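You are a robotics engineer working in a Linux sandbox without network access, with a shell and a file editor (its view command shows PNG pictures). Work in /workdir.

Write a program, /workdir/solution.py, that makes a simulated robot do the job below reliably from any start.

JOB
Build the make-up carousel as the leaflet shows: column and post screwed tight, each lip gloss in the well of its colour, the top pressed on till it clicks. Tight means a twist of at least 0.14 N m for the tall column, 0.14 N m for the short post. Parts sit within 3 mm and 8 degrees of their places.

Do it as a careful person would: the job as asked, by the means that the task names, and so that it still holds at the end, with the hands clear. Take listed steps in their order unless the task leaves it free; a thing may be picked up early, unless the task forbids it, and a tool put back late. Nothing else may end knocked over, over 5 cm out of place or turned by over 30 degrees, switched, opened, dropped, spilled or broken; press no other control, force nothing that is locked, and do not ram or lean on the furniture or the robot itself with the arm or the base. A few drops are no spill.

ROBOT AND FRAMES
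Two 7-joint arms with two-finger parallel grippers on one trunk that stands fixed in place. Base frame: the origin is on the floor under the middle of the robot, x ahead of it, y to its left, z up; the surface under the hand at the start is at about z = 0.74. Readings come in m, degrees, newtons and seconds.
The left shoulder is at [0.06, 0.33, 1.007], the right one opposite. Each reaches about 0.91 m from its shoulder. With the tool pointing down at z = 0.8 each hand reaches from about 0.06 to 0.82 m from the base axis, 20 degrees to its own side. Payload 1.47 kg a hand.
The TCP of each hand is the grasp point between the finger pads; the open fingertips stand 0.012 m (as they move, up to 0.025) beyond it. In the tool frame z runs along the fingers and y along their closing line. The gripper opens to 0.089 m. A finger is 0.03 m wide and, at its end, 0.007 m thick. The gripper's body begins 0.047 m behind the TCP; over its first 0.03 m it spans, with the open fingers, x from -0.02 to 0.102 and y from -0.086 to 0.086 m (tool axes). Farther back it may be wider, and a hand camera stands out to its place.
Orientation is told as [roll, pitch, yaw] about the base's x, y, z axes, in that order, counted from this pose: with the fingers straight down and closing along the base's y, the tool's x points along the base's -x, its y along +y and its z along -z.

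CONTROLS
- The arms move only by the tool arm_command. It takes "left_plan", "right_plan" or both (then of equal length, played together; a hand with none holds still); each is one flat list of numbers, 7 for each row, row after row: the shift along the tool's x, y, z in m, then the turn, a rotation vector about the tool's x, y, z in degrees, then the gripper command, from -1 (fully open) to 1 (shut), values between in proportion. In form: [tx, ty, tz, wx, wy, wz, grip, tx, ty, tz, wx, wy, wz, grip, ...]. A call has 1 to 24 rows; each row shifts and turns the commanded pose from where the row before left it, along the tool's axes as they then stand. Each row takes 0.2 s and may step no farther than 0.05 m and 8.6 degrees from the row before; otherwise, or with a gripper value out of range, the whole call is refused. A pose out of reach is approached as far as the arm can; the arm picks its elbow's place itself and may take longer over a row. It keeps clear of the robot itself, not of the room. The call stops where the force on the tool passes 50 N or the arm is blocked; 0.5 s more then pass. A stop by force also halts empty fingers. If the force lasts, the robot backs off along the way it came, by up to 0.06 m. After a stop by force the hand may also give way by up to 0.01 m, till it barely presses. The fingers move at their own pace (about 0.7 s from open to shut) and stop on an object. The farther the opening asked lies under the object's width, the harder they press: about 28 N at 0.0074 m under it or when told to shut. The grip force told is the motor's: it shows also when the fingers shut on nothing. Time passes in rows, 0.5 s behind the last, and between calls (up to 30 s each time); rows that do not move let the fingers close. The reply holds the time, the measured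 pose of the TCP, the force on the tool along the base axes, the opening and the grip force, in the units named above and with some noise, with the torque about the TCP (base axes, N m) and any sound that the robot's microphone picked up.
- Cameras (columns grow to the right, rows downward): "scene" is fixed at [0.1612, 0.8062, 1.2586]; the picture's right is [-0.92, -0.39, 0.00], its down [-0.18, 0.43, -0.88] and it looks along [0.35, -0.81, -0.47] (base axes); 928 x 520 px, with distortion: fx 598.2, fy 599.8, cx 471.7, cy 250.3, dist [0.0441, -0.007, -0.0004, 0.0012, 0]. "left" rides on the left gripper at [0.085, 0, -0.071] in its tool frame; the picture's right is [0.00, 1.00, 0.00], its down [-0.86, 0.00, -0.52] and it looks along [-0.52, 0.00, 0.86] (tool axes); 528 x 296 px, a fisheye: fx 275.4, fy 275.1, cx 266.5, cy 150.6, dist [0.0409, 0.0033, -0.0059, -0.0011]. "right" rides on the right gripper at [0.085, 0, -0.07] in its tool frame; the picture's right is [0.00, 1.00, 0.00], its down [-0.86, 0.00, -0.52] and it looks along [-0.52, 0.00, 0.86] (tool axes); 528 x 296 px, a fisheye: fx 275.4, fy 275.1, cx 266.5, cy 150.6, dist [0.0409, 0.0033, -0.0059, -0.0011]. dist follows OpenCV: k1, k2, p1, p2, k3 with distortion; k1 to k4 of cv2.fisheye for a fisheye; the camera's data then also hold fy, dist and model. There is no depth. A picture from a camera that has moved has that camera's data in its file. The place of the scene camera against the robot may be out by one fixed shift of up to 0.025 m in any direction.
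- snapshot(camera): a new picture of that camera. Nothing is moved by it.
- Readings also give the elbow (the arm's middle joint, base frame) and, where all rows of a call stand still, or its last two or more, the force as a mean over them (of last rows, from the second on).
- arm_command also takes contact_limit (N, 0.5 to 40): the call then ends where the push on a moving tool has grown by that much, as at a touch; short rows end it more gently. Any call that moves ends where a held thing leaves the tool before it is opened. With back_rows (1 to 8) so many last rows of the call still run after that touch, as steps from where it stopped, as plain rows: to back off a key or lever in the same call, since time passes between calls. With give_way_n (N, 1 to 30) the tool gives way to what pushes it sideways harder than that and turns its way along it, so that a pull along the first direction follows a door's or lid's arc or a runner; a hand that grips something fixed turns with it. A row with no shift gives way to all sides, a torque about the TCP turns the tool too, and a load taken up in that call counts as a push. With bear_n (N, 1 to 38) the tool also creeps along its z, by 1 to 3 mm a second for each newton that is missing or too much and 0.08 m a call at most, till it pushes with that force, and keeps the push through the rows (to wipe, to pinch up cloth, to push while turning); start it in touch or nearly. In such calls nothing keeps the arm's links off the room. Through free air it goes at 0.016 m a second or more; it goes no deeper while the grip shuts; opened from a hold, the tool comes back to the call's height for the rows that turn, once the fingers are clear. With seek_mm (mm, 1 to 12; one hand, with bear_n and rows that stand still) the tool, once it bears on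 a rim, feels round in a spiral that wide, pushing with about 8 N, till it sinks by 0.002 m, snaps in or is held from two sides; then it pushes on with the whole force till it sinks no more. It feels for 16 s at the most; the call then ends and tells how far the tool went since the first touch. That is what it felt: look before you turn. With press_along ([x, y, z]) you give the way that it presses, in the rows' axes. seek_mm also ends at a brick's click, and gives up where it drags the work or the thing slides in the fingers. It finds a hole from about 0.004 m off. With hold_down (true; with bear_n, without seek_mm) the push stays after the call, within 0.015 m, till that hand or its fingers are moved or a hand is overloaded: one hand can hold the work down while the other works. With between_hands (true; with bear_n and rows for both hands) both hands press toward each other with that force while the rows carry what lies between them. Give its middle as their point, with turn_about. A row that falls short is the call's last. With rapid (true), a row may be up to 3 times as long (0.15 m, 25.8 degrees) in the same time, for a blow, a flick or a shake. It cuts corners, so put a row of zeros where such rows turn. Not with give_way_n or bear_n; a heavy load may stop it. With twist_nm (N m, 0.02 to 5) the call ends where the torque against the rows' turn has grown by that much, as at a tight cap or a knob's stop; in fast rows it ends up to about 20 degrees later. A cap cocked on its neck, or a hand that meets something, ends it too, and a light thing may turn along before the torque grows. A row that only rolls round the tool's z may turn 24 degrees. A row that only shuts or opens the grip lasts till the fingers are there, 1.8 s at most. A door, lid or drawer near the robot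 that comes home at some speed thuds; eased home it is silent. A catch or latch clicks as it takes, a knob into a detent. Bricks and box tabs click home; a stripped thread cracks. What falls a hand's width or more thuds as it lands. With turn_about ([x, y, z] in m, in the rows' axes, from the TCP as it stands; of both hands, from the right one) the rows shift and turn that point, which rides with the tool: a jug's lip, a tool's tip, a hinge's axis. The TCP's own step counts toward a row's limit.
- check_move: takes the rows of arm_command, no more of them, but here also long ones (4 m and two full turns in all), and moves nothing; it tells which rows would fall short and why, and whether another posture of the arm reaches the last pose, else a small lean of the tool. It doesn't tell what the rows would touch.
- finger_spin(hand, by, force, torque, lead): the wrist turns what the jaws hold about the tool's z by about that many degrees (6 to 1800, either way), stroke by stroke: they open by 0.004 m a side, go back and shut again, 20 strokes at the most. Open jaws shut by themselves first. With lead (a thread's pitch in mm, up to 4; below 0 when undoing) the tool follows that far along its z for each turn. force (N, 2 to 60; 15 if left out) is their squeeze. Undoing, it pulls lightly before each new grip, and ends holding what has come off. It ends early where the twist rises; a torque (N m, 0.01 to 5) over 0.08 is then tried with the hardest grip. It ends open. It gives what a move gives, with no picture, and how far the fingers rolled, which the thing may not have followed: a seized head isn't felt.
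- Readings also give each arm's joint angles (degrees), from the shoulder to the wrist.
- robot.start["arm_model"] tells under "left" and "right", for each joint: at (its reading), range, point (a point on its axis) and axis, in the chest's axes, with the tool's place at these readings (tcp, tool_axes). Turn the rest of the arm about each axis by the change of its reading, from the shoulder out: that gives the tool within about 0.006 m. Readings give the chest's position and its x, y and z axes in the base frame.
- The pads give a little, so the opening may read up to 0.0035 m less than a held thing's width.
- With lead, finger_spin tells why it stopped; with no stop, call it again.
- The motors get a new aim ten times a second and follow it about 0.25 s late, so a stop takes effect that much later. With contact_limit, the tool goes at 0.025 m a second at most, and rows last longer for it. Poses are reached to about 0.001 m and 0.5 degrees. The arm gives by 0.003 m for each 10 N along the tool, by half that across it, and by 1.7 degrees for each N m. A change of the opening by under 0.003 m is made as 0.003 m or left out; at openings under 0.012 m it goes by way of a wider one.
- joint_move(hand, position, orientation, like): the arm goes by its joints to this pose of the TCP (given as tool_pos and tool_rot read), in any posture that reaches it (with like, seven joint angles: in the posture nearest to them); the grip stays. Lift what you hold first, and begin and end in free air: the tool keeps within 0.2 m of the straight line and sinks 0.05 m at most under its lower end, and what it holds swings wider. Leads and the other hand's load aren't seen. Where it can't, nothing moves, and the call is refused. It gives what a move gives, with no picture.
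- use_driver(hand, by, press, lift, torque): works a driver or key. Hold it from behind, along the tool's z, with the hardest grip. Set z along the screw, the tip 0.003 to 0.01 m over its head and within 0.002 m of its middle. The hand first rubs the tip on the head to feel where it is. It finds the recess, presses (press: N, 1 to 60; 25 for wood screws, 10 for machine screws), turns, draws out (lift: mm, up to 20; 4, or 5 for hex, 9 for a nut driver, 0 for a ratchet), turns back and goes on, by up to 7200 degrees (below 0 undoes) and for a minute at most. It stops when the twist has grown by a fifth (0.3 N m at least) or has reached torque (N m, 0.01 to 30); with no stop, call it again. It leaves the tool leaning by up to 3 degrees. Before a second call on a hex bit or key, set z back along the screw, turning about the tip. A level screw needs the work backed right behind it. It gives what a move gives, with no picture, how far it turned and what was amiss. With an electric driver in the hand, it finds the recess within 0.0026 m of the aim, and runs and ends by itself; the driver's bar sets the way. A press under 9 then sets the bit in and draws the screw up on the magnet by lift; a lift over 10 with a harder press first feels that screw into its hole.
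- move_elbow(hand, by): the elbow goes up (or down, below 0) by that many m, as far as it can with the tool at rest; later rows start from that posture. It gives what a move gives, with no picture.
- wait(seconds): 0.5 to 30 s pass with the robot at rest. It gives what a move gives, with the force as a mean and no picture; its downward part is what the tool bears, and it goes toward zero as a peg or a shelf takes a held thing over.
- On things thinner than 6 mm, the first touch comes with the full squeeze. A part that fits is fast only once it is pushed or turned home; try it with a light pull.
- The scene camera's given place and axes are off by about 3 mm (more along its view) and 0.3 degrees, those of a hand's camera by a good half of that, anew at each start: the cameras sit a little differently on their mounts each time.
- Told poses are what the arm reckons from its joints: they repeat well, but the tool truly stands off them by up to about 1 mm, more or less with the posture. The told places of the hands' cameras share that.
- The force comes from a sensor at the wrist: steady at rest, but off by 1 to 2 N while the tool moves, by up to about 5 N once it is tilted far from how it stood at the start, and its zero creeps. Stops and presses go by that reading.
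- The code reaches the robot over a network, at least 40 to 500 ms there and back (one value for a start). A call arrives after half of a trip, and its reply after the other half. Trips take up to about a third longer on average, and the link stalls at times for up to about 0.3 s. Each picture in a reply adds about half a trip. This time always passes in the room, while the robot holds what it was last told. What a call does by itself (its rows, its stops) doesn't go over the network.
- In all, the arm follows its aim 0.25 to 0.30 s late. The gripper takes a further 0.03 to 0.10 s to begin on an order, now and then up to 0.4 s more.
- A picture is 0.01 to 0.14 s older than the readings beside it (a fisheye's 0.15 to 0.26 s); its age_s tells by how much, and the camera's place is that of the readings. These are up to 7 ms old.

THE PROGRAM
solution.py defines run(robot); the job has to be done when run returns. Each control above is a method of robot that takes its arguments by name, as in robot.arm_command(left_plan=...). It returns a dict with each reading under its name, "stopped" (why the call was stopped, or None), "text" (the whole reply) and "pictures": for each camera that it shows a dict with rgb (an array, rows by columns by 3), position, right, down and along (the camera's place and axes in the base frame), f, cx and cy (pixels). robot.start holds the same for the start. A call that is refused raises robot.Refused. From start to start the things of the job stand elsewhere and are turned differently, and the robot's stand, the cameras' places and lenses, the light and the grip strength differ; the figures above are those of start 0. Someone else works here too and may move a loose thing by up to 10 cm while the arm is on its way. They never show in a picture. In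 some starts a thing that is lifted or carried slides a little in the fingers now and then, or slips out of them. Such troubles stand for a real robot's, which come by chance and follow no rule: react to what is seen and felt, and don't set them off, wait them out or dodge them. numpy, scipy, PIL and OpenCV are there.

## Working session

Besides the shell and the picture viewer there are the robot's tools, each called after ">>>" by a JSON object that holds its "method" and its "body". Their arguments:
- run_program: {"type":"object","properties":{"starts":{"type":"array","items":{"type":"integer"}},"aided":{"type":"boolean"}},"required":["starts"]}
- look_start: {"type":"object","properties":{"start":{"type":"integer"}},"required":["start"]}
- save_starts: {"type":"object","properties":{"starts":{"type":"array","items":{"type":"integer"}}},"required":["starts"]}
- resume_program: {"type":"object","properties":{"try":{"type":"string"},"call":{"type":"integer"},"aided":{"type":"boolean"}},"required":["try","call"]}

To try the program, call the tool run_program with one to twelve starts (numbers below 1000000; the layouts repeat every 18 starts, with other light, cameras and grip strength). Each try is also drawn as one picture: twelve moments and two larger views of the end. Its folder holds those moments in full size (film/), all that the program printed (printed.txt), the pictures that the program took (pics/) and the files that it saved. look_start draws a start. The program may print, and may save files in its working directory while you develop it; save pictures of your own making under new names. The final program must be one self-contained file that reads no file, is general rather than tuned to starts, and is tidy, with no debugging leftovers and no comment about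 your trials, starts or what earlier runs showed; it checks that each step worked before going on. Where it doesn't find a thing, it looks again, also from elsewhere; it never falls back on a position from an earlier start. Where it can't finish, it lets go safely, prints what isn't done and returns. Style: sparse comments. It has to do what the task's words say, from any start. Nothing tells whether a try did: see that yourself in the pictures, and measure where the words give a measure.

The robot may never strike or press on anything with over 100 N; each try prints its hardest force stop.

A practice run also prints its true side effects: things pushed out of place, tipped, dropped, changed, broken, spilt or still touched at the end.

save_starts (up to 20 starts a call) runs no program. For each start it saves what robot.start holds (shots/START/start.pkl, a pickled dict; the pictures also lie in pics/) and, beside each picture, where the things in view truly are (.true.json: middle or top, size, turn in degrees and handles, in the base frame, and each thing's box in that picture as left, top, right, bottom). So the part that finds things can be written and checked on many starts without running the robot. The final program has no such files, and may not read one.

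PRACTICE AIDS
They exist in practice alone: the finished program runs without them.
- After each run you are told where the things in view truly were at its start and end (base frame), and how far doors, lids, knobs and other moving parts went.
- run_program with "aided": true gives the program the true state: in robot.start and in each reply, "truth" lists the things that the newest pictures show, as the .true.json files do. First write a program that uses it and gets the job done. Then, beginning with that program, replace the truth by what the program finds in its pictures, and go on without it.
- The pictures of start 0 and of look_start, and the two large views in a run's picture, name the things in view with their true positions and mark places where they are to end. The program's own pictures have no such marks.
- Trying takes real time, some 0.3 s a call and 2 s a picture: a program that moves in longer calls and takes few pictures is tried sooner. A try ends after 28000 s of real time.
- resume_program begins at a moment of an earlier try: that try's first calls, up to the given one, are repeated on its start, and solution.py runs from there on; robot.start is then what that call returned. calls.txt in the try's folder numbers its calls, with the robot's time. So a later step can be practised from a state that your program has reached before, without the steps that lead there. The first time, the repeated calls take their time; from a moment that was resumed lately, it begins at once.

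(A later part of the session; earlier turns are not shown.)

View /workdir/v/a.png

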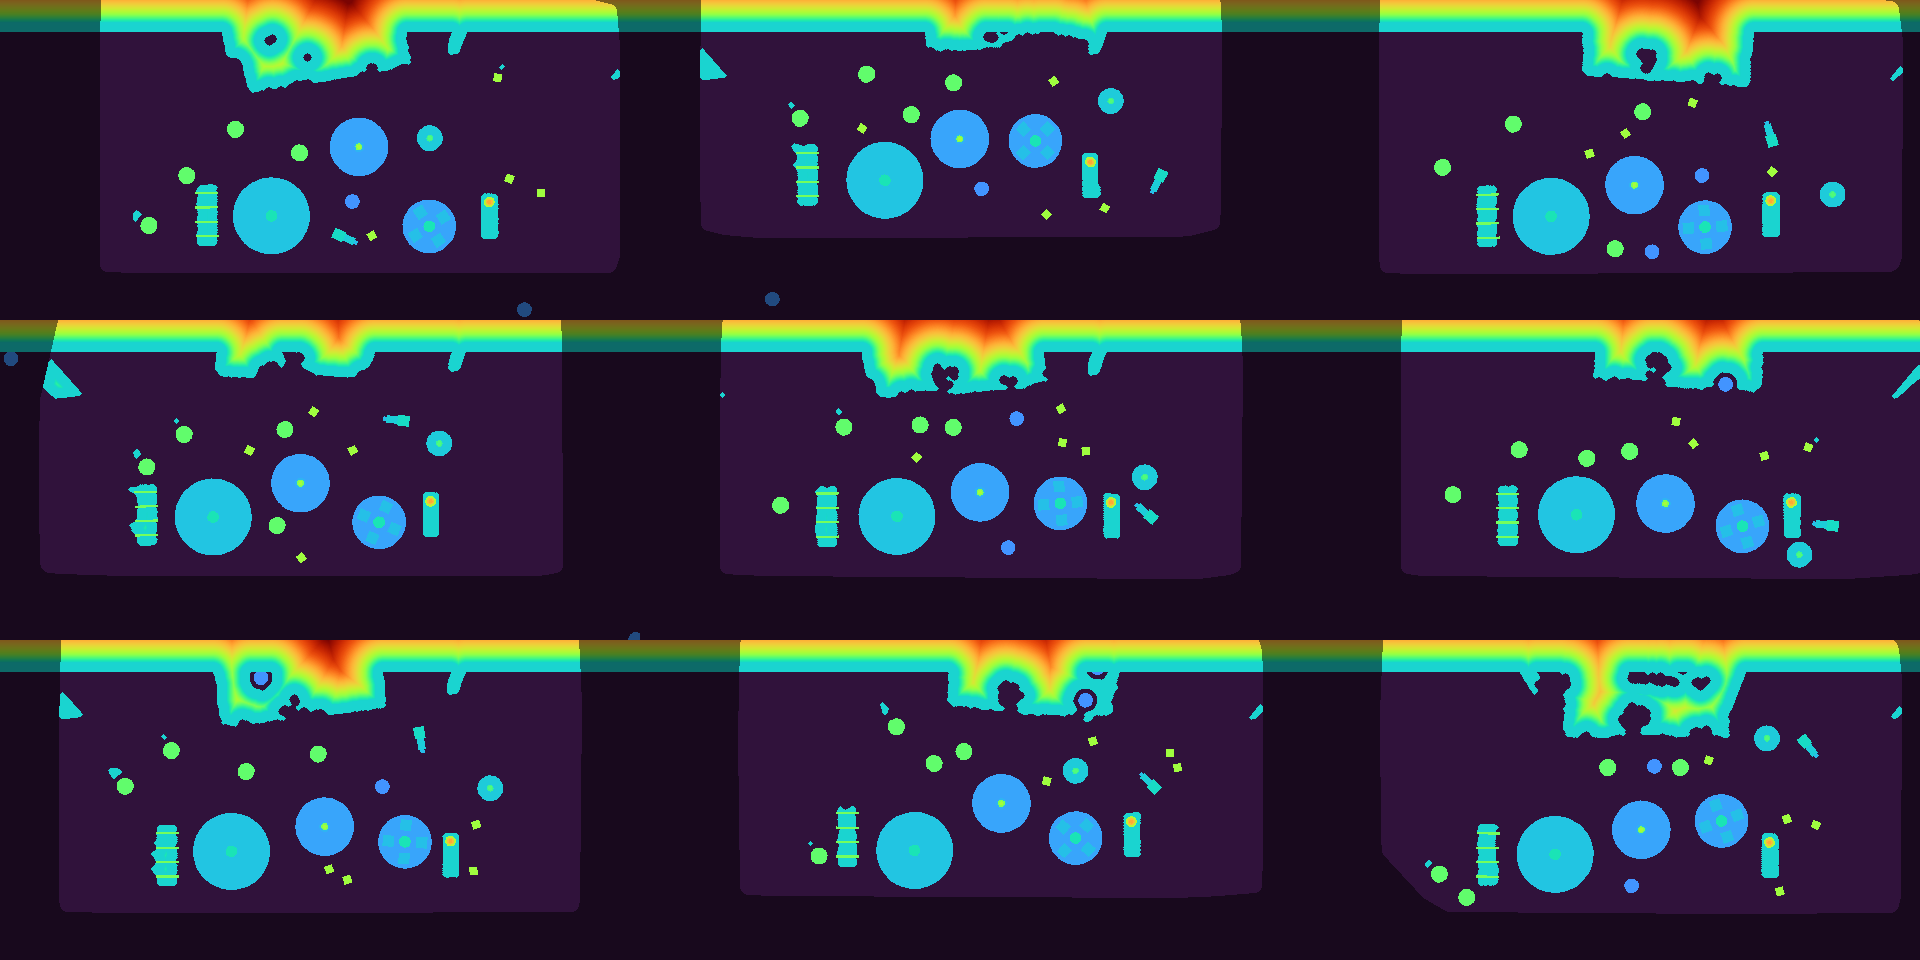

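View /workdir/v/b.png

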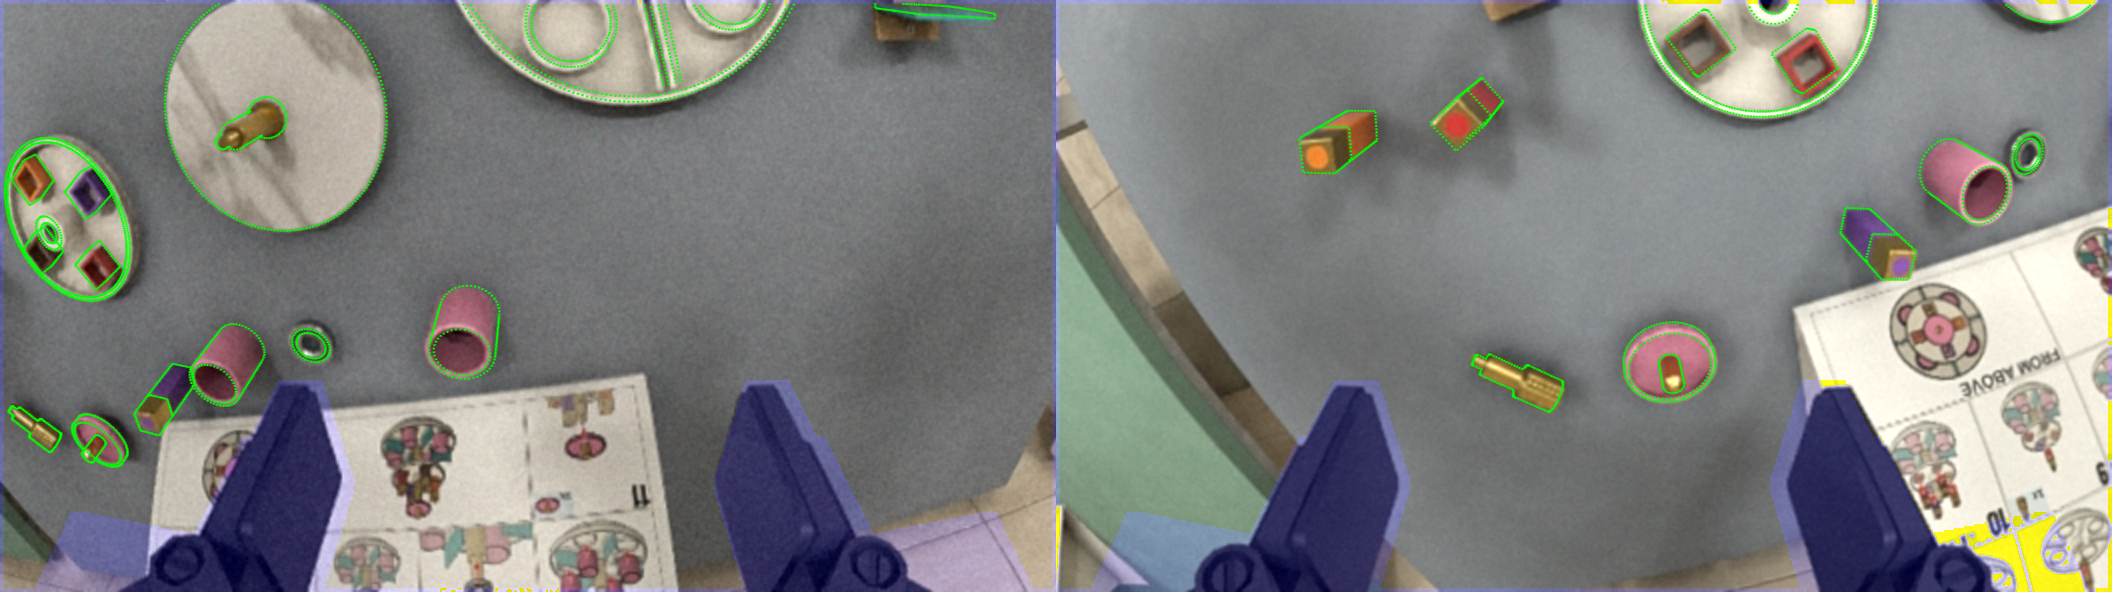

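```bash
cd /workdir && ls -la . src && cat src/1_see.py
```

```text
.:
total 68
drwxr-xr-x  8 agent agent 4096 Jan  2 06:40 .
drwxr-xr-x 22 root  root  4096 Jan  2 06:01 ..
-rw-r--r--  1 agent agent 1613 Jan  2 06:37 col.py
-rw-r--r--  1 agent agent 3000 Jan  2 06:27 devcam.py
-rw-r--r--  1 agent agent 1531 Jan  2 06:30 m1.py
-rw-r--r--  1 agent agent 2560 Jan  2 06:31 m2.py
-rw-r--r--  1 agent agent 4035 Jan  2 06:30 meas.py
-rw-r--r--  1 agent agent  710 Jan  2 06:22 mont.py
drwxr-xr-x  2 agent agent 4096 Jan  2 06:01 pics
drwxr-xr-x 14 agent agent 4096 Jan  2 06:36 runs
drwxr-xr-x 20 agent agent 4096 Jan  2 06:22 shots
-rw-r--r--  1 agent agent 1244 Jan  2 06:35 solution.py
drwxr-xr-x  2 agent agent 4096 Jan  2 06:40 src
drwxr-xr-x  3 agent agent 4096 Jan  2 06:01 start0
-rw-r--r--  1 agent agent 2435 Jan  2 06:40 t_find.py
drwxr-xr-x  2 agent agent 4096 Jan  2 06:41 v

src:
total 44
drwxr-xr-x 2 agent agent  4096 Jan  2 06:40 .
drwxr-xr-x 8 agent agent  4096 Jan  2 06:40 ..
-rw-r--r-- 1 agent agent 16588 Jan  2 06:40 1_see.py
-rw-r--r-- 1 agent agent  9312 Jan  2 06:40 2_find.py
-rw-r--r-- 1 agent agent  1364 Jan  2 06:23 base0.py
"""Builds the make-up carousel with two arms, guided by the hand cameras and by touch."""
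import itertools

import cv2
import numpy as np
from scipy import ndimage
from scipy.spatial.transform import Rotation

MM = 0.001
TABLE = 0.74
UP = np.array([0.0, 0.0, 1.0])
DOWN = np.diag([-1.0, 1.0, -1.0])


# ---------------------------------------------------------------- geometry

def pose(x=0.0, y=0.0, z=0.0, roll=0.0, pitch=0.0, yaw=0.0):
    T = np.eye(4)
    T[:3, :3] = Rotation.from_euler("xyz", [roll, pitch, yaw], degrees=True).as_matrix()
    T[:3, 3] = x, y, z
    return T


def moved(T, x=0.0, y=0.0, z=0.0):
    return pose(x, y, z) @ T


def turned(T, yaw):
    out = pose(yaw=yaw) @ T
    out[:3, 3] = T[:3, 3]
    return out


def twist(v):
    T = pose(*v[:3])
    T[:3, :3] = Rotation.from_rotvec(v[3:]).as_matrix()
    return T


def apply(T, points):
    return np.asarray(points) @ T[:3, :3].T + T[:3, 3]


def inv(T):
    return np.linalg.inv(T)


def norm(v):
    return np.linalg.norm(v, axis=-1)


def wrap(angle, period=360.0):
    return (angle + period / 2) % period - period / 2


def bearing(v):
    return np.degrees(np.arctan2(v[1], v[0]))


def between(a, b):
    return np.degrees(np.arccos(np.clip(a @ b / (norm(a) * norm(b)), -1, 1)))


def ring_of(r, n=40):
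    a = np.arange(n) * 2 * np.pi / n
    return r * np.stack([np.cos(a), np.sin(a)], 1)


def box_of(hx, hy):
    return np.array([[hx, hy], [-hx, hy], [-hx, -hy], [hx, -hy]], float)


def placed(outline, radius, yaw):
    return (outline + [radius, 0]) @ pose(yaw=yaw)[:2, :2].T


# ---------------------------------------------------------------- the parts

# Each channel is a mix of red, green and blue that is high on a face of that colour.
CHANNELS = {"light": (.33, .34, .33), "brass": (.6, .4, -1), "pink": (.8, -1, .2), "teal": (-1, .6, .4),
            "red": (1, -.5, -.5), "orange": (1, 0, -1), "brown": (1.4, -.4, -1), "purple": (.3, -1, .7)}
# Ranges of hue, saturation and value.
COLOURS = {"purple": (-115, -70, .28, 1, .1, 2), "pink": (-48, -10, .2, 1, .08, 2), "red": (-9, 9, .42, 1, .12, 2),
           "brown": (9, 27, .25, .62, .1, .45), "orange": (19, 31, .6, 1, .26, 2), "brass": (31, 56, .42, 1, .12, 2),
           "teal": (-200, -160, .3, 1, .1, 2), "light": (-200, 160, 0, .22, .54, 2)}
GLOSSES = ("red", "orange", "brown", "purple")


class Shape:
    """Prisms and the edges that a camera can see of them, in mm over the middle of the base."""

    def __init__(self, period=None):
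        self.period = period
        self.solids, self.hulls, self.edges = [], [], np.zeros((0, 14))

    def edge(self, a, b, left, right, colour, solid=-1):
        a, b = np.array(a) * MM, np.array(b) * MM
        n = max(1, round(norm(b - a) / 0.002))
        points = a + np.outer((np.arange(n) + 0.5) / n, b - a)
        rest = np.r_[(b - a) / norm(b - a), left, right, list(CHANNELS).index(colour), solid]
        self.edges = np.r_[self.edges, np.c_[points, np.tile(rest, (n, 1))]]

    def rim(self, outline, z, hole=False):
        """The border of a light face that looks up."""
        outline = outline[::-1] if hole else outline
        for a, b in zip(outline, np.roll(outline, -1, 0)):
            self.edge([*a, z], [*b, z], UP, 0 * UP, "light")
        return self

    def solid(self, outline, z0, z1, colour=None):
        corners = np.array([[*p, z] for z in (z0, z1) for p in outline]) * MM
        self.solids.append(corners)
        if colour:
            ahead = np.roll(outline, -1, 0)
            sides = np.c_[(ahead - outline)[:, ::-1] * [1, -1], np.zeros(len(outline))]
            for a, b, side, before in zip(outline, ahead, sides, np.roll(sides, 1, 0)):
                self.edge([*a, z1], [*b, z1], UP, side, colour, len(self.hulls))
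                self.edge([*a, z0], [*b, z0], side, -UP, colour, len(self.hulls))
                self.edge([*a, z0], [*a, z1], before, side, colour, len(self.hulls))
            self.hulls.append((corners, colour))
        return self

    def rods(self, colour, *steps):
        for r, z0, z1 in steps:
            self.solid(ring_of(r, 24 if r < 15 else 48), z0, z1, colour)
        return self

    @property
    def corners(self):
        return np.vstack(self.solids)

    @property
    def height(self):
        return self.corners[:, 2].max()

    @property
    def radius(self):
        return norm(self.corners[:, :2]).max()


SEAT_R, SLOT_R, WELL_R = 62.0, 64.0, 42.0
HUB_H = 28.3


def deck(outer, rim_height):
    shape = Shape(90).solid(ring_of(outer), 0, rim_height).solid(ring_of(13.3), 0, HUB_H)
    shape.rim(ring_of(outer, 120), rim_height).rim(ring_of(outer - 3, 120), rim_height, hole=True)
    return shape.rim(ring_of(13.3), HUB_H).rim(ring_of(8, 30), HUB_H, hole=True)


def large_deck():
    shape = deck(95, 18)
    for yaw in range(0, 360, 90):
        shape.rim(placed(ring_of(23.5), SEAT_R, yaw + 45), 12)
        shape.rim(placed(ring_of(20.45), SEAT_R, yaw + 45), 12, hole=True)
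        for side in (-3.6, 3.6):
            wall = placed(box_of(25, 1.53) + [0, side], SLOT_R, yaw)
            for a, b in (wall[:2], wall[2:]):
                shape.edge([*a, 14], [*b, 14], UP, 0 * UP, "light")
    return shape


def small_deck(colours=()):
    shape = deck(65.8, 12)
    for k, colour in enumerate(colours):
        shape.solid(placed(box_of(12.6, 12.6), WELL_R, 90 * k), 4, 17, colour)
    return shape


SHAPES = {
    "foot": Shape().solid(ring_of(72), 0, 12).rim(ring_of(72, 100), 12)
                   .rods("brass", (12, 12, 14.5), (7.5, 14.5, 53.5), (3.7, 53.5, 65.7)),
    "ring": Shape().solid(ring_of(17), 0, 9).rim(ring_of(14.35), 9, hole=True).rim(ring_of(11.05), 9),
    "large deck": large_deck(),
    "small deck": small_deck(),
    "column": Shape().rods("brass", (12.25, 0, 64), (7.5, 64, 102.7), (3.7, 102.7, 115)),
    "post": Shape().rods("brass", (12.25, 0, 27), (8, 27, 55), (4, 55, 63)),
    "divider": Shape(180).solid(box_of(27.5, 1.5), 0, 44, "teal"),
    "pot": Shape().rods("pink", (20, 0, 46)).rim(ring_of(17), 46, hole=True),
    "top": Shape().solid(ring_of(12), 0, 11).rods("pink", (31, 11, 19.7)).rods("brass", (7, 14, 38))
                  .solid(ring_of(4), 38, 43).rim(ring_of(28, 60), 19.7, hole=True),
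    **{colour: Shape(90).solid(box_of(9, 9), 0, 40, colour).solid(box_of(9, 9), 40, 62, "brass") for colour in GLOSSES},
}


# ---------------------------------------------------------------- the hand

def fingertip(opening):
    """How far the fingertips stand beyond the TCP."""
    return np.sqrt(0.055 ** 2 - (opening / 2 - 0.009) ** 2) - 0.0303


def hand_boxes(opening):
    """Lower and upper corners of boxes round the hand in the tool frame; the first six are the fingers."""
    w, tip = opening / 2, fingertip(opening)
    boxes = []
    for half, y0, y1, z0, z1 in ((.015, w, w + .007, tip - .04, tip), (.009, w + .007, w + .013, tip - .04, tip - .011),
                                 (.015, w + .003, w + .036, -.085, tip - .04)):
        boxes += [((-half, y0, z0), (half, y1, z1)), ((-half, -y1, z0), (half, -y0, z1))]
    boxes += [((-.028, -.04, -.09), (.028, .04, -.05)), ((-.04, -.052, -.3), (.04, .052, -.09)),
              ((-.06, -.02, -.127), (-.03, .02, -.087)), ((.072, -.016, -.11), (.111, .016, -.068))]
    return np.array(boxes)


def box_points(box, spacing):
    axes = [np.linspace(a, b, int(np.ceil((b - a) / spacing)) + 1) for a, b in box.T]
    points = np.stack(np.meshgrid(*axes), -1).reshape(-1, 3)
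    return points[((points == box[0]) | (points == box[1])).any(1)]


# ---------------------------------------------------------------- pictures

class Eye:
    """What is known of one hand camera: its colour balance and the error of its mount."""

    def __init__(self):
        self.table_colour = None
        self.mount = np.eye(4)


class View:
    def __init__(self, picture, eye, tool, opening):
        self.eye, self.tool, self.rgb = eye, tool, np.asarray(picture["rgb"], np.float32)
        self.h, self.w = self.rgb.shape[:2]
        self.f, self.centre = np.array([picture["f"], picture["fy"]]), np.array([picture["cx"], picture["cy"]])
        self.dist = np.r_[np.array(picture["dist"])[::-1], 1]
        self.told = pose(*picture["position"])
        self.told[:3, :3] = Rotation.from_matrix(np.array([picture[k] for k in ("right", "down", "along")]).T).as_matrix()
        self.cache = {}
        fingers = [self.cover(apply(tool, box_points(box, 1))) for box in hand_boxes(opening)[:6]]
        self.clear = 1 - cv2.dilate(np.max(fingers, 0), np.ones((7, 7), np.uint8))
        self.clear[:2] = self.clear[-2:] = self.clear[:, :2] = self.clear[:, -2:] = 0

    @property
    def camera(self):
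        return self.told @ self.eye.mount

    def project(self, points):
        camera = self.camera
        q = (points - camera[:3, 3]) @ camera[:3, :3]
        r = np.hypot(q[..., 0], q[..., 1]) + 1e-12
        angle = np.minimum(np.arctan2(r, q[..., 2]), 1.4)
        return q[..., :2] * (angle * np.polyval(self.dist, angle ** 2) / r)[..., None] * self.f + self.centre

    def cover(self, points):
        hull = cv2.convexHull(np.round(self.project(points) * 8).astype(np.int32))
        return cv2.fillConvexPoly(np.zeros((self.h, self.w), np.uint8), hull, 1, shift=3)

    @staticmethod
    def sample(image, uv, border=cv2.BORDER_CONSTANT):
        uv = uv.astype(np.float32)
        if uv.ndim == 2:
            return View.sample(image, uv[None], border)[0] if len(uv) else np.zeros(0)
        return cv2.remap(image, uv[..., 0], uv[..., 1], cv2.INTER_LINEAR, borderMode=border)

    def table_pixels(self):
        x, y = np.meshgrid(np.arange(.45, .8, .01), np.arange(-.55, .5, .01))
        uv = self.project(np.stack([x, y, 0 * x + TABLE], -1))
        return self.sample(cv2.blur(self.rgb, (3, 3)), uv)[self.sample(self.clear, uv) > 0]

    def balanced(self, blur):
        return cv2.GaussianBlur(self.rgb, (0, 0), blur) * (0.425 / self.eye.table_colour).astype(np.float32)

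    def channels(self, blur):
        """All channels, one under the other."""
        if blur not in self.cache:
            mixed = self.balanced(blur) @ np.array(list(CHANNELS.values()), np.float32).T
            self.cache[blur] = np.ascontiguousarray(np.vstack(mixed.transpose(2, 0, 1)))
        return self.cache[blur]

    def mask(self, colour):
        if colour not in self.cache:
            image = self.balanced(0.8)
            if colour == "table":
                mask = (np.ptp(image, axis=2) < 0.02 + 0.09 * image[..., 1]) & (abs(image[..., 1] - 0.38) < 0.2)
            else:
                h, s, v = cv2.split(cv2.cvtColor(image * np.float32([0.94, 1, 1.08]), cv2.COLOR_RGB2HSV))
                h = (h + 200) % 360 - 200
                h0, h1, s0, s1, v0, v1 = COLOURS[colour]
                mask = (h > h0) & (h <= h1) & (s >= s0) & (s <= s1) & (v > v0) & (v < v1)
            self.cache[colour] = mask.astype(np.float32)
        return self.cache[colour]

    def outline(self, shape, T):
        """The shape's visible edges: points, pixels, outward normals, channel offsets and pixels per metre."""
        E = shape.edges
        sight = apply(inv(T), self.camera[:3, 3]) - E[:, :3]
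        side = ((E[:, 6:9] * sight).sum(1) > 0).astype(int) - ((E[:, 9:12] * sight).sum(1) > 0)
        E, side = E[side != 0], side[side != 0]
        points = apply(T, E[:, :3])
        uv = self.project(points)
        J = np.stack([self.project(points + 1e-4 * axis) - uv for axis in np.eye(3)], 2) / 1e-4
        along = np.einsum("nij,nj->ni", J, E[:, 3:6] @ T[:3, :3].T * side[:, None])
        normal = along[:, ::-1] * [-1, 1] / (norm(along)[:, None] + 1e-9)
        keep = self.sample(self.clear, uv) > 0
        for k, (corners, colour) in enumerate(shape.hulls if len(shape.hulls) > 1 else ()):
            hides = [i for i, (other, c) in enumerate(shape.hulls)
                     if i != k and (c == colour or other[-1, 2] < corners[-1, 2])]
            keep &= ~(np.isin(E[:, 13], hides) & (self.sample(self.cover(apply(T, corners)), uv + 2 * normal) > 0))
        return points[keep], uv[keep], normal[keep], np.outer(E[keep, 12], [0, self.h]), J[keep]

    def edges_near(self, uv, normal, channel, reach):
        """How far along each normal the nearest edge lies, and how clear it is."""
        s = np.arange(-reach - 0.75, reach + 0.8, 0.25)
        line = (uv + channel)[:, None] + s[:, None] * normal[:, None]
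        along = normal[:, None, ::-1] * [1, -1]
        profile = sum(self.sample(self.channels(0.6), line + k * along) for k in (-1, 0, 1)) / 3
        fall, s = profile[:, :-6] - profile[:, 6:], s[3:-3]
        peak = np.zeros_like(fall, bool)
        peak[:, 1:-1] = (fall[:, 1:-1] >= fall[:, :-2]) & (fall[:, 1:-1] >= fall[:, 2:])
        merit = np.where(peak, np.sqrt(np.maximum(fall, 0)) * np.exp(-0.4 * (s / reach) ** 2), 0)
        i, rows = np.clip(merit.argmax(1), 1, len(s) - 2), np.arange(len(uv))
        a, b, c = fall[rows, i - 1], fall[rows, i], fall[rows, i + 1]
        offset = s[i] + 0.25 * np.clip((a - c) / (2 * (a - 2 * b + c) - 1e-9), -1, 1)
        return offset, np.clip((b - 0.015) / 0.03, 0, 1) * (merit[rows, i] > 0)


def sweep(shape, T, views, span, step, yaws=(0,)):
    """The best match among all level shifts and the given turns of a pose."""
    ticks = np.arange(-round(span / step), round(span / step) + 1) * step
    shifts = np.array(list(itertools.product(ticks, ticks)))
    best = (-np.inf, T)
    for yaw in yaws:
        trial, score, count = turned(T, yaw), np.zeros(len(shifts)), 10
        for view in views:
            _, uv, normal, channel, J = view.outline(shape, trial)
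            if len(uv):
                gap = float(np.clip(np.round(0.7 * step * np.median(norm(J[:, 0]))), 1, 3))
                image = view.channels(0.7 * gap)
                at = uv + channel + np.einsum("nij,kj->kni", J[:, :, :2], shifts)
                fall = view.sample(image, at - gap * normal) - view.sample(image, at + gap * normal)
                score += np.tanh(fall / 0.08).sum(1)
                count += len(uv)
        if score.max() / count > best[0]:
            best = (score.max() / count, moved(trial, *shifts[score.argmax()]))
    return best[1]


def fit(shape, T, views, sigma, frame=None, reaches=(3, 2, 1.5, 1.5), eye=None):
    """Refines a pose on the edges and tells the share of them that match.

    sigma: how far it may be out, in mm and degrees along and about the axes of frame.
    eye: a camera whose mount is refined as well."""
    frame = pose(*T[:3, 3]) if frame is None else frame
    sigma = np.r_[sigma, [2, 2, 2, .2, .2, .2] if eye else np.zeros(6)] * np.tile([MM] * 3 + [np.pi / 180] * 3, 2)
    prior, total, start, share = 1 / (sigma + 1e-7) ** 2, np.zeros(12), T, 0.0
    mount = eye.mount if eye else None
    for reach in reaches:
        rows, offsets, weights = [], [], []
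        for view in views:
            points, uv, normal, channel, J = view.outline(shape, T)
            if len(uv):
                offset, weight = view.edges_near(uv, normal, channel, reach)
                g = np.einsum("ni,nij->nj", normal, J)
                blocks = [np.c_[g @ F[:3, :3], np.cross(points - F[:3, 3], g) @ F[:3, :3]] for F in (frame, view.camera)]
                rows.append(np.c_[blocks[0], -blocks[1]])
                offsets.append(offset)
                weights.append(weight)
        if sum(map(len, rows)) < 12:
            return T, 0.0
        A, offset, weight = np.vstack(rows), np.concatenate(offsets), np.concatenate(weights)
        step = np.zeros(12)
        for k in range(8):
            robust = 2 * weight / (1 + ((offset - A @ step) / (reach * (1 if k < 2 else 0.3))) ** 2)
            step = np.linalg.solve(A.T @ (A * robust[:, None]) + np.diag(prior), A.T @ (robust * offset) - prior * total)
        total += step
        T = frame @ twist(total[:6]) @ inv(frame) @ start
        if eye:
            eye.mount = mount @ twist(total[6:])
        share = np.mean(weight * (abs(offset - A @ step) < 0.8))
    return T, share


def painted(shape, T, views):
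    """The share of the shape's picture that has the colour it should."""
    good = count = 0
    for view in views:
        covers = [(view.cover(apply(T, corners)), colour) for corners, colour in shape.hulls]
        whole = cv2.erode(np.max([cover for cover, _ in covers], 0), np.ones((3, 3), np.uint8)) * view.clear
        good += (whole * np.max([cover * view.mask(colour) for cover, colour in covers], 0)).sum()
        count += whole.sum()
    return good / max(count, 1)
```

```bash
cd /workdir && cat src/2_find.py && cat t_find.py && cat solution.py
```

```text
# ---------------------------------------------------------------- finding things on the table

CELL = 0.0025
ORIGIN = np.array([0.22, -0.80])
GRID = ORIGIN + CELL * np.stack(np.meshgrid(np.arange(320), np.arange(640), indexing="ij"), -1)
LEVEL = (5, 5, 0, 0, 0, 10)
PEG_H = 0.006


class Part:
    def __init__(self, kind, T, score=1.0):
        self.kind, self.T, self.score, self.shape = kind, T, score, SHAPES[kind]
        self.fitted = False

    @property
    def middle(self):
        return apply(self.T, [0, 0, self.shape.height / 2])

    @property
    def upright(self):
        return self.T[2, 2] > 0.9

    def __str__(self):
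        return f"{self.kind} lip gloss" if self.kind in GLOSSES else self.kind


def cells(xy):
    index = np.round((np.asarray(xy)[..., :2] - ORIGIN) / CELL).astype(int)
    return np.clip(index[..., 0], 0, GRID.shape[0] - 1), np.clip(index[..., 1], 0, GRID.shape[1] - 1)


def disc(radius):
    n = int(np.ceil(radius / CELL))
    return (np.hypot(*np.mgrid[-n:n + 1, -n:n + 1]) * CELL <= radius + 1e-9).astype(np.uint8)


def footprint(points):
    hull = cv2.convexHull(np.round((points[:, 1::-1] - ORIGIN[::-1]) / CELL * 8).astype(np.int32))
    return cv2.fillConvexPoly(np.zeros(GRID.shape[:2], np.uint8), hull, 1, shift=3)


def sharpness(view, points):
    sight = view.camera[:3, 3] - points
    return np.maximum(sight[..., 2], 0) / norm(sight) ** 3


def plan_views(views, images, height):
    """Pictures laid out on a level plane, each with the weight of its cells."""
    for view, image in zip(views, images):
        if ("plan", height) not in view.cache:
            points = np.dstack([GRID, np.full(GRID.shape[:2], TABLE + height)])
            uv = view.project(points).astype(np.float32)
            view.cache["plan", height] = uv, np.float32(view.sample(view.clear, uv) * sharpness(view, points))
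        uv, weight = view.cache["plan", height]
        yield view.sample(image, uv), weight


def vote(views, colour, height):
    layers = list(plan_views(views, [view.mask(colour) for view in views], height))
    return sum(mask * weight for mask, weight in layers) / (sum(weight for _, weight in layers) + 0.5)


def peaks(score, apart, least, most):
    found, score = [], score.copy()
    while len(found) < most and score.max() > least:
        found.append(GRID[np.unravel_index(score.argmax(), score.shape)])
        score[norm(GRID - found[-1]) < apart] = -np.inf
    return found


def band(image, r0, r1):
    kernel = disc(r1).astype(np.float32)
    if r0:
        kernel -= np.pad(disc(r0), (len(kernel) - len(disc(r0))) // 2)
    return cv2.filter2D(np.float32(image), -1, kernel / kernel.sum())


def best_views(views, point, count=3):
    point = np.array(point)
    around = point + np.c_[ring_of(0.025, 8), np.zeros(8)]
    merit = [sharpness(view, point) * view.sample(view.clear, view.project(around)).mean() ** 2 for view in views]
    return [views[i] for i in np.argsort(merit)[::-1][:count] if merit[i] > 0.25 * max(merit)]


def candidates(kind, views):
    """Places where the colours suggest a part of this kind."""
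    if kind == "ring":
        layers = list(plan_views(views, [view.balanced(0.6)[..., 1] for view in views], 0.009))
        grey = sum(image * weight ** 2 for image, weight in layers) / (sum(weight ** 2 for _, weight in layers) + 1)
        grey = np.log(grey + 0.05)
        dark = np.minimum(band(grey, 0.0145, 0.0175), band(grey, 0.008, 0.0108)) - band(grey, 0.011, 0.0143)
        return peaks(dark, 0.02, 0.02, 16)
    if kind in ("foot", "large deck", "small deck"):
        light, r = vote(views, "light", 0.012), SHAPES[kind].radius
        return peaks(band(light, r - 0.02, r) + band(light, 0, r) - 2 * band(light, r + 0.004, r + 0.016), 0.06, 0.4, 4)
    colour, r = SHAPES[kind].hulls[0][1], min(SHAPES[kind].radius, 0.02)
    return peaks(band(vote(views, colour, 0.015), 0, r), 0.03, 0.15, 14 if colour in ("pink", "brass") else 6)


def postures(kind, fallen):
    """Resting poses about the part's middle, with the turns to try."""
    shape = SHAPES[kind]
    if kind not in ("post", "divider") or (fallen and kind == "post"):
        yield pose(z=PEG_H if kind == "column" else 0), range(0, 90, 10) if kind in GLOSSES else (0,)
    if fallen and kind == "column":
        yield pose(), (0,)
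    if kind == "post" or (fallen and kind in ("column", "pot", "divider") + GLOSSES):
        rest = pose(0, shape.height / 2, shape.corners[:, 1].max(), roll=90)
        yield rest, range(0, 360, 10)


def well_colours(T, views):
    """The small deck's pose with a well on its x axis, and the wells' colours counted round from there."""
    angles = np.arange(0, 360, 3)
    walls = [np.c_[placed(np.vstack([box_of(11, 11), ring_of(11, 4)]), WELL_R, a), np.full(8, 16)] * MM for a in angles]
    walls = apply(T, np.array(walls))
    votes = np.array([sum(view.sample(view.mask(colour), view.project(walls)).mean(1) for view in views)
                      for colour in GLOSSES]).reshape(4, 4, 30)
    _, first, order = max((sum(votes[c, k, i] for k, c in enumerate(order)), i, order)
                          for order in itertools.permutations(range(4)) for i in range(30))
    return turned(T, angles[first]), [GLOSSES[c] for c in order]


def examine(kind, T, yaws, views, span=0.015):
    """Fits one kind of part near a pose and scores the match."""
    part = Part(kind, T)
    centre = pose(*part.middle[:2], TABLE)
    if len(yaws) > 1:
        trials = [sweep(part.shape, centre @ pose(yaw=yaw) @ inv(centre) @ T, views, span, 0.003) for yaw in yaws]
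        T = max(trials, key=lambda trial: fit(part.shape, trial, views, LEVEL, reaches=(2,))[1]
                * painted(part.shape, trial, views))
    else:
        T = sweep(part.shape, T, views, span, 0.0015)
    if kind == "large deck":
        T = sweep(part.shape, T, views, 0.0015, 0.0015, np.arange(-45, 45, 1.5))
    if kind == "small deck":
        T, part.wells = well_colours(T, views)
        part.shape = small_deck(part.wells)
    part.T, part.score = fit(part.shape, T, views, LEVEL)
    if part.shape.hulls:
        part.score = np.sqrt(part.score * painted(part.shape, part.T, views))
    return part


def detect(kind, views, known, fallen=False):
    """Parts of this kind that aren't among the known ones, the likeliest first."""
    taken = np.zeros(GRID.shape[:2], np.uint8)
    for part in known:
        taken |= footprint(apply(part.T, part.shape.corners))
    found = []
    for x, y in candidates(kind, views):
        near = best_views(views, (x, y, TABLE + 0.02))
        if near and not taken[cells((x, y))]:
            found += [examine(kind, pose(x, y, TABLE) @ rest, yaws, near) for rest, yaws in postures(kind, fallen)]
    distinct = []
    for part in sorted(found, key=lambda part: -part.score):
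        if not taken[cells(part.middle)] and all(norm((part.middle - other.middle)[:2]) > 0.03 for other in distinct):
            distinct.append(part)
    return distinct


def rack_guess(views):
    """Rough poses of the four dividers, which stand side by side."""
    teal = np.min([vote(views, "teal", height) for height in (0.03, 0.04)], 0)
    labels, count = ndimage.label(cv2.morphologyEx(np.uint8(teal > 0.4), cv2.MORPH_CLOSE, disc(0.02)))
    if not count:
        return []
    points = GRID[labels == np.bincount(labels.ravel())[1:].argmax() + 1]
    rack = Shape()
    for k in range(4):
        rack.solid(box_of(27.5, 1.5) + [0, 36 * k - 54], 0, 44, "teal")
    axis = np.linalg.svd(points - points.mean(0), full_matrices=False)[2][0]
    T = pose(*points.mean(0), TABLE + PEG_H, yaw=bearing(axis) + 90)
    near = best_views(views, T[:3, 3], 4)
    T = sweep(rack, T, near, 0.03, 0.003, range(-20, 21, 4))
    return [Part("divider", T @ pose(y=(36 * k - 54) * MM), painted(rack, T, near)) for k in range(4)]


class Table:
    """The table's extent and the height of whatever stands on it besides the parts."""

    def __init__(self, views, parts):
        layers = list(plan_views(views, [view.mask("table") for view in views], 0.0))
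        best = np.max([weight for _, weight in layers], 0)
        bare = np.max([mask * (weight > 0.3 * best) for mask, weight in layers], 0) > 0.6
        mostly = vote(views, "table", 0.0) > 0.6
        labels, _ = ndimage.label(cv2.morphologyEx(np.uint8(mostly), cv2.MORPH_OPEN, disc(0.015)))
        self.top = footprint(GRID[labels == np.bincount(labels.ravel())[1:].argmax() + 1])
        fixed = np.uint8(~bare) * self.top
        for part in parts:
            if part.kind not in ("divider", "column"):
                fixed *= 1 - cv2.dilate(footprint(apply(part.T, part.shape.corners)), disc(0.012))
        fixed = cv2.morphologyEx(cv2.morphologyEx(fixed, cv2.MORPH_OPEN, disc(0.005)), cv2.MORPH_CLOSE, disc(0.01))
        fixed[int(GRID.shape[0] * 0.9):] = 1
        depth = ndimage.distance_transform_edt(fixed) * CELL
        self.fixed = np.float32(fixed * np.clip(1.7 * depth - 0.02, 0.022, 0.25))

    def heights(self, parts):
        heights = self.fixed.copy()
        for part in parts:
            for corners in part.shape.solids:
                corners = apply(part.T, corners)
                heights = np.maximum(heights, footprint(corners) * np.float32(corners[:, 2].max() - TABLE))
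        return heights
import sys,json,glob,time,pickle
exec(open('src/1_see.py').read()+open('src/2_find.py').read())
def loadview(f,eye,opening=.0888):
    d=json.load(open(f[:-4]+'.json'));d['rgb']=cv2.imread(f)[:,:,::-1]
    C=pose(*d['position']);C[:3,:3]=Rotation.from_matrix(np.array([d['right'],d['down'],d['along']]).T).as_matrix()
    M=pose(.085,0,-.0703);M[:3,:3]=np.array([[0,1,0],[-.8562,0,-.5166],[-.5166,0,.8562]]).T
    return View(d,eye,C@inv(M),opening)
def loadsurvey(d,n=8):
    eyes={h:Eye() for h in('left','right')}
    vs=[loadview(f,eyes[f[:-4].split('_')[-1]]) for f in sorted(glob.glob(d+'/pics/*.png'))[3:3+n]]
    for e in eyes.values(): e.table_colour=np.median(np.vstack([v.table_pixels() for v in vs if v.eye is e]),0)
    return vs
def overlay(v,parts,k=2):
    im=np.clip(v.balanced(.1)*290,0,255).astype(np.uint8)[:,:,::-1];im=cv2.resize(im,None,fx=k,fy=k,interpolation=cv2.INTER_CUBIC)
    im[cv2.resize(v.clear,None,fx=k,fy=k,interpolation=0)==0,0]+=50
    for p in parts:
        for x,y in (v.outline(p.shape,p.T)[1]+.5)*k-.5: cv2.circle(im,(int(x*8),int(y*8)),4,(0,255,0),-1,cv2.LINE_AA,3)
    return im
if __name__=='__main__':
  maps=[]
  for i in map(int,sys.argv[1:]):
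    t=time.time();vs=loadsurvey(f'runs/005_start{i}');known=[]
    tr={tuple(t['centre']):t for c in('scene','left','right') for t in json.load(open(f'shots/{i}/pics/000_{c}.true.json'))['things']}
    s=f'{i}: '
    for kind,n in [('large deck',1),('foot',1),('small deck',1),('column',1),('top',1),('pot',4),*[(c,1) for c in GLOSSES],('post',1),('ring',2),('divider',4)]:
        f=rack_guess(vs) if kind=='divider' else detect(kind,vs,known);known+=f[:n]
        err=[min(norm(np.array(c[:2])-p.middle[:2]) for c in tr) for p in f[:n]] if kind not in('small deck','column','top','post') else [0]
        s+=f'{kind[:5]} {min([p.score for p in f[:n]]+[1]):.2f}/{f[n].score if len(f)>n else 0:.2f}'+(f' ERR{max(err)*1e3:.0f}' if max(err)>.004 else '')+(' MISSING' if len(f)<n else '')+'; '
    print(s,''.join(c[0] for c in known[2].wells),round(time.time()-t))
    tb=Table(vs,known);H=tb.heights(known)
    im=cv2.applyColorMap(np.uint8(np.clip(np.sqrt(H/.25),0,1)*255),cv2.COLORMAP_TURBO);im[tb.top==0]//=2;maps.append(im[::-1,::-1].copy())
    pickle.dump((tb.top,tb.fixed,[(p.kind,p.T) for p in known]),open(f'v/world{i}.pkl','wb'))
  from mont import mont
  mont(maps,3,'v/a.png');mont([overlay(v,known) for v in vs[1:7:4]],2,'v/b.png')
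import numpy as np
from scipy.spatial.transform import Rotation as Rot
R0=np.diag([-1.,1,-1])
def mat(q): return Rot.from_euler('xyz',q[3:],degrees=True).as_matrix()@R0
def run(robot):
    aim={h:np.r_[robot.start[h+'_tool_pos'],robot.start[h+'_tool_rot']] for h in('left','right')}
    def go(h,q,g=-1):
        a=aim[h];q=np.array(q,float);n=int(max(np.linalg.norm(q[:3]-a[:3])/.045,np.linalg.norm(q[3:]-a[3:])/8))+1
        rows=[]
        for i in range(n):
            u=a+(q-a)*i/n;v=a+(q-a)*(i+1)/n
            rows+=list(mat(u).T@(v-u)[:3])+list(Rot.from_matrix(mat(u).T@mat(v)).as_rotvec(degrees=True))+[g]
        rows+=[0,0,0,0,0,0,g]*2
        o=robot.arm_command(**{h+'_plan':[float(x) for x in rows]});aim[h]=q
        m=np.r_[o[h+'_tool_pos'],o[h+'_tool_rot']]
        if o['stopped'] or abs(m-q)[:3].max()>.003: print(h,q,m,o['stopped']);aim[h]=m
    go('right',[.36,-.46,1.0,0,0,-35])
    for q in([.40,.08,.98,0,0,0],[.60,.04,.98,0,0,-10],[.62,.34,.98,0,0,12],[.40,.36,.98,0,0,15]):
        go('left',q);robot.snapshot(camera='left')
    go('left',[.33,.5,1.03,0,0,45])
    for q in([.40,-.42,.98,0,0,-25],[.62,-.42,.98,0,0,-20],[.62,-.16,.98,0,0,0],[.40,-.14,.98,0,0,0]):
        go('right',q);robot.snapshot(camera='right')
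```

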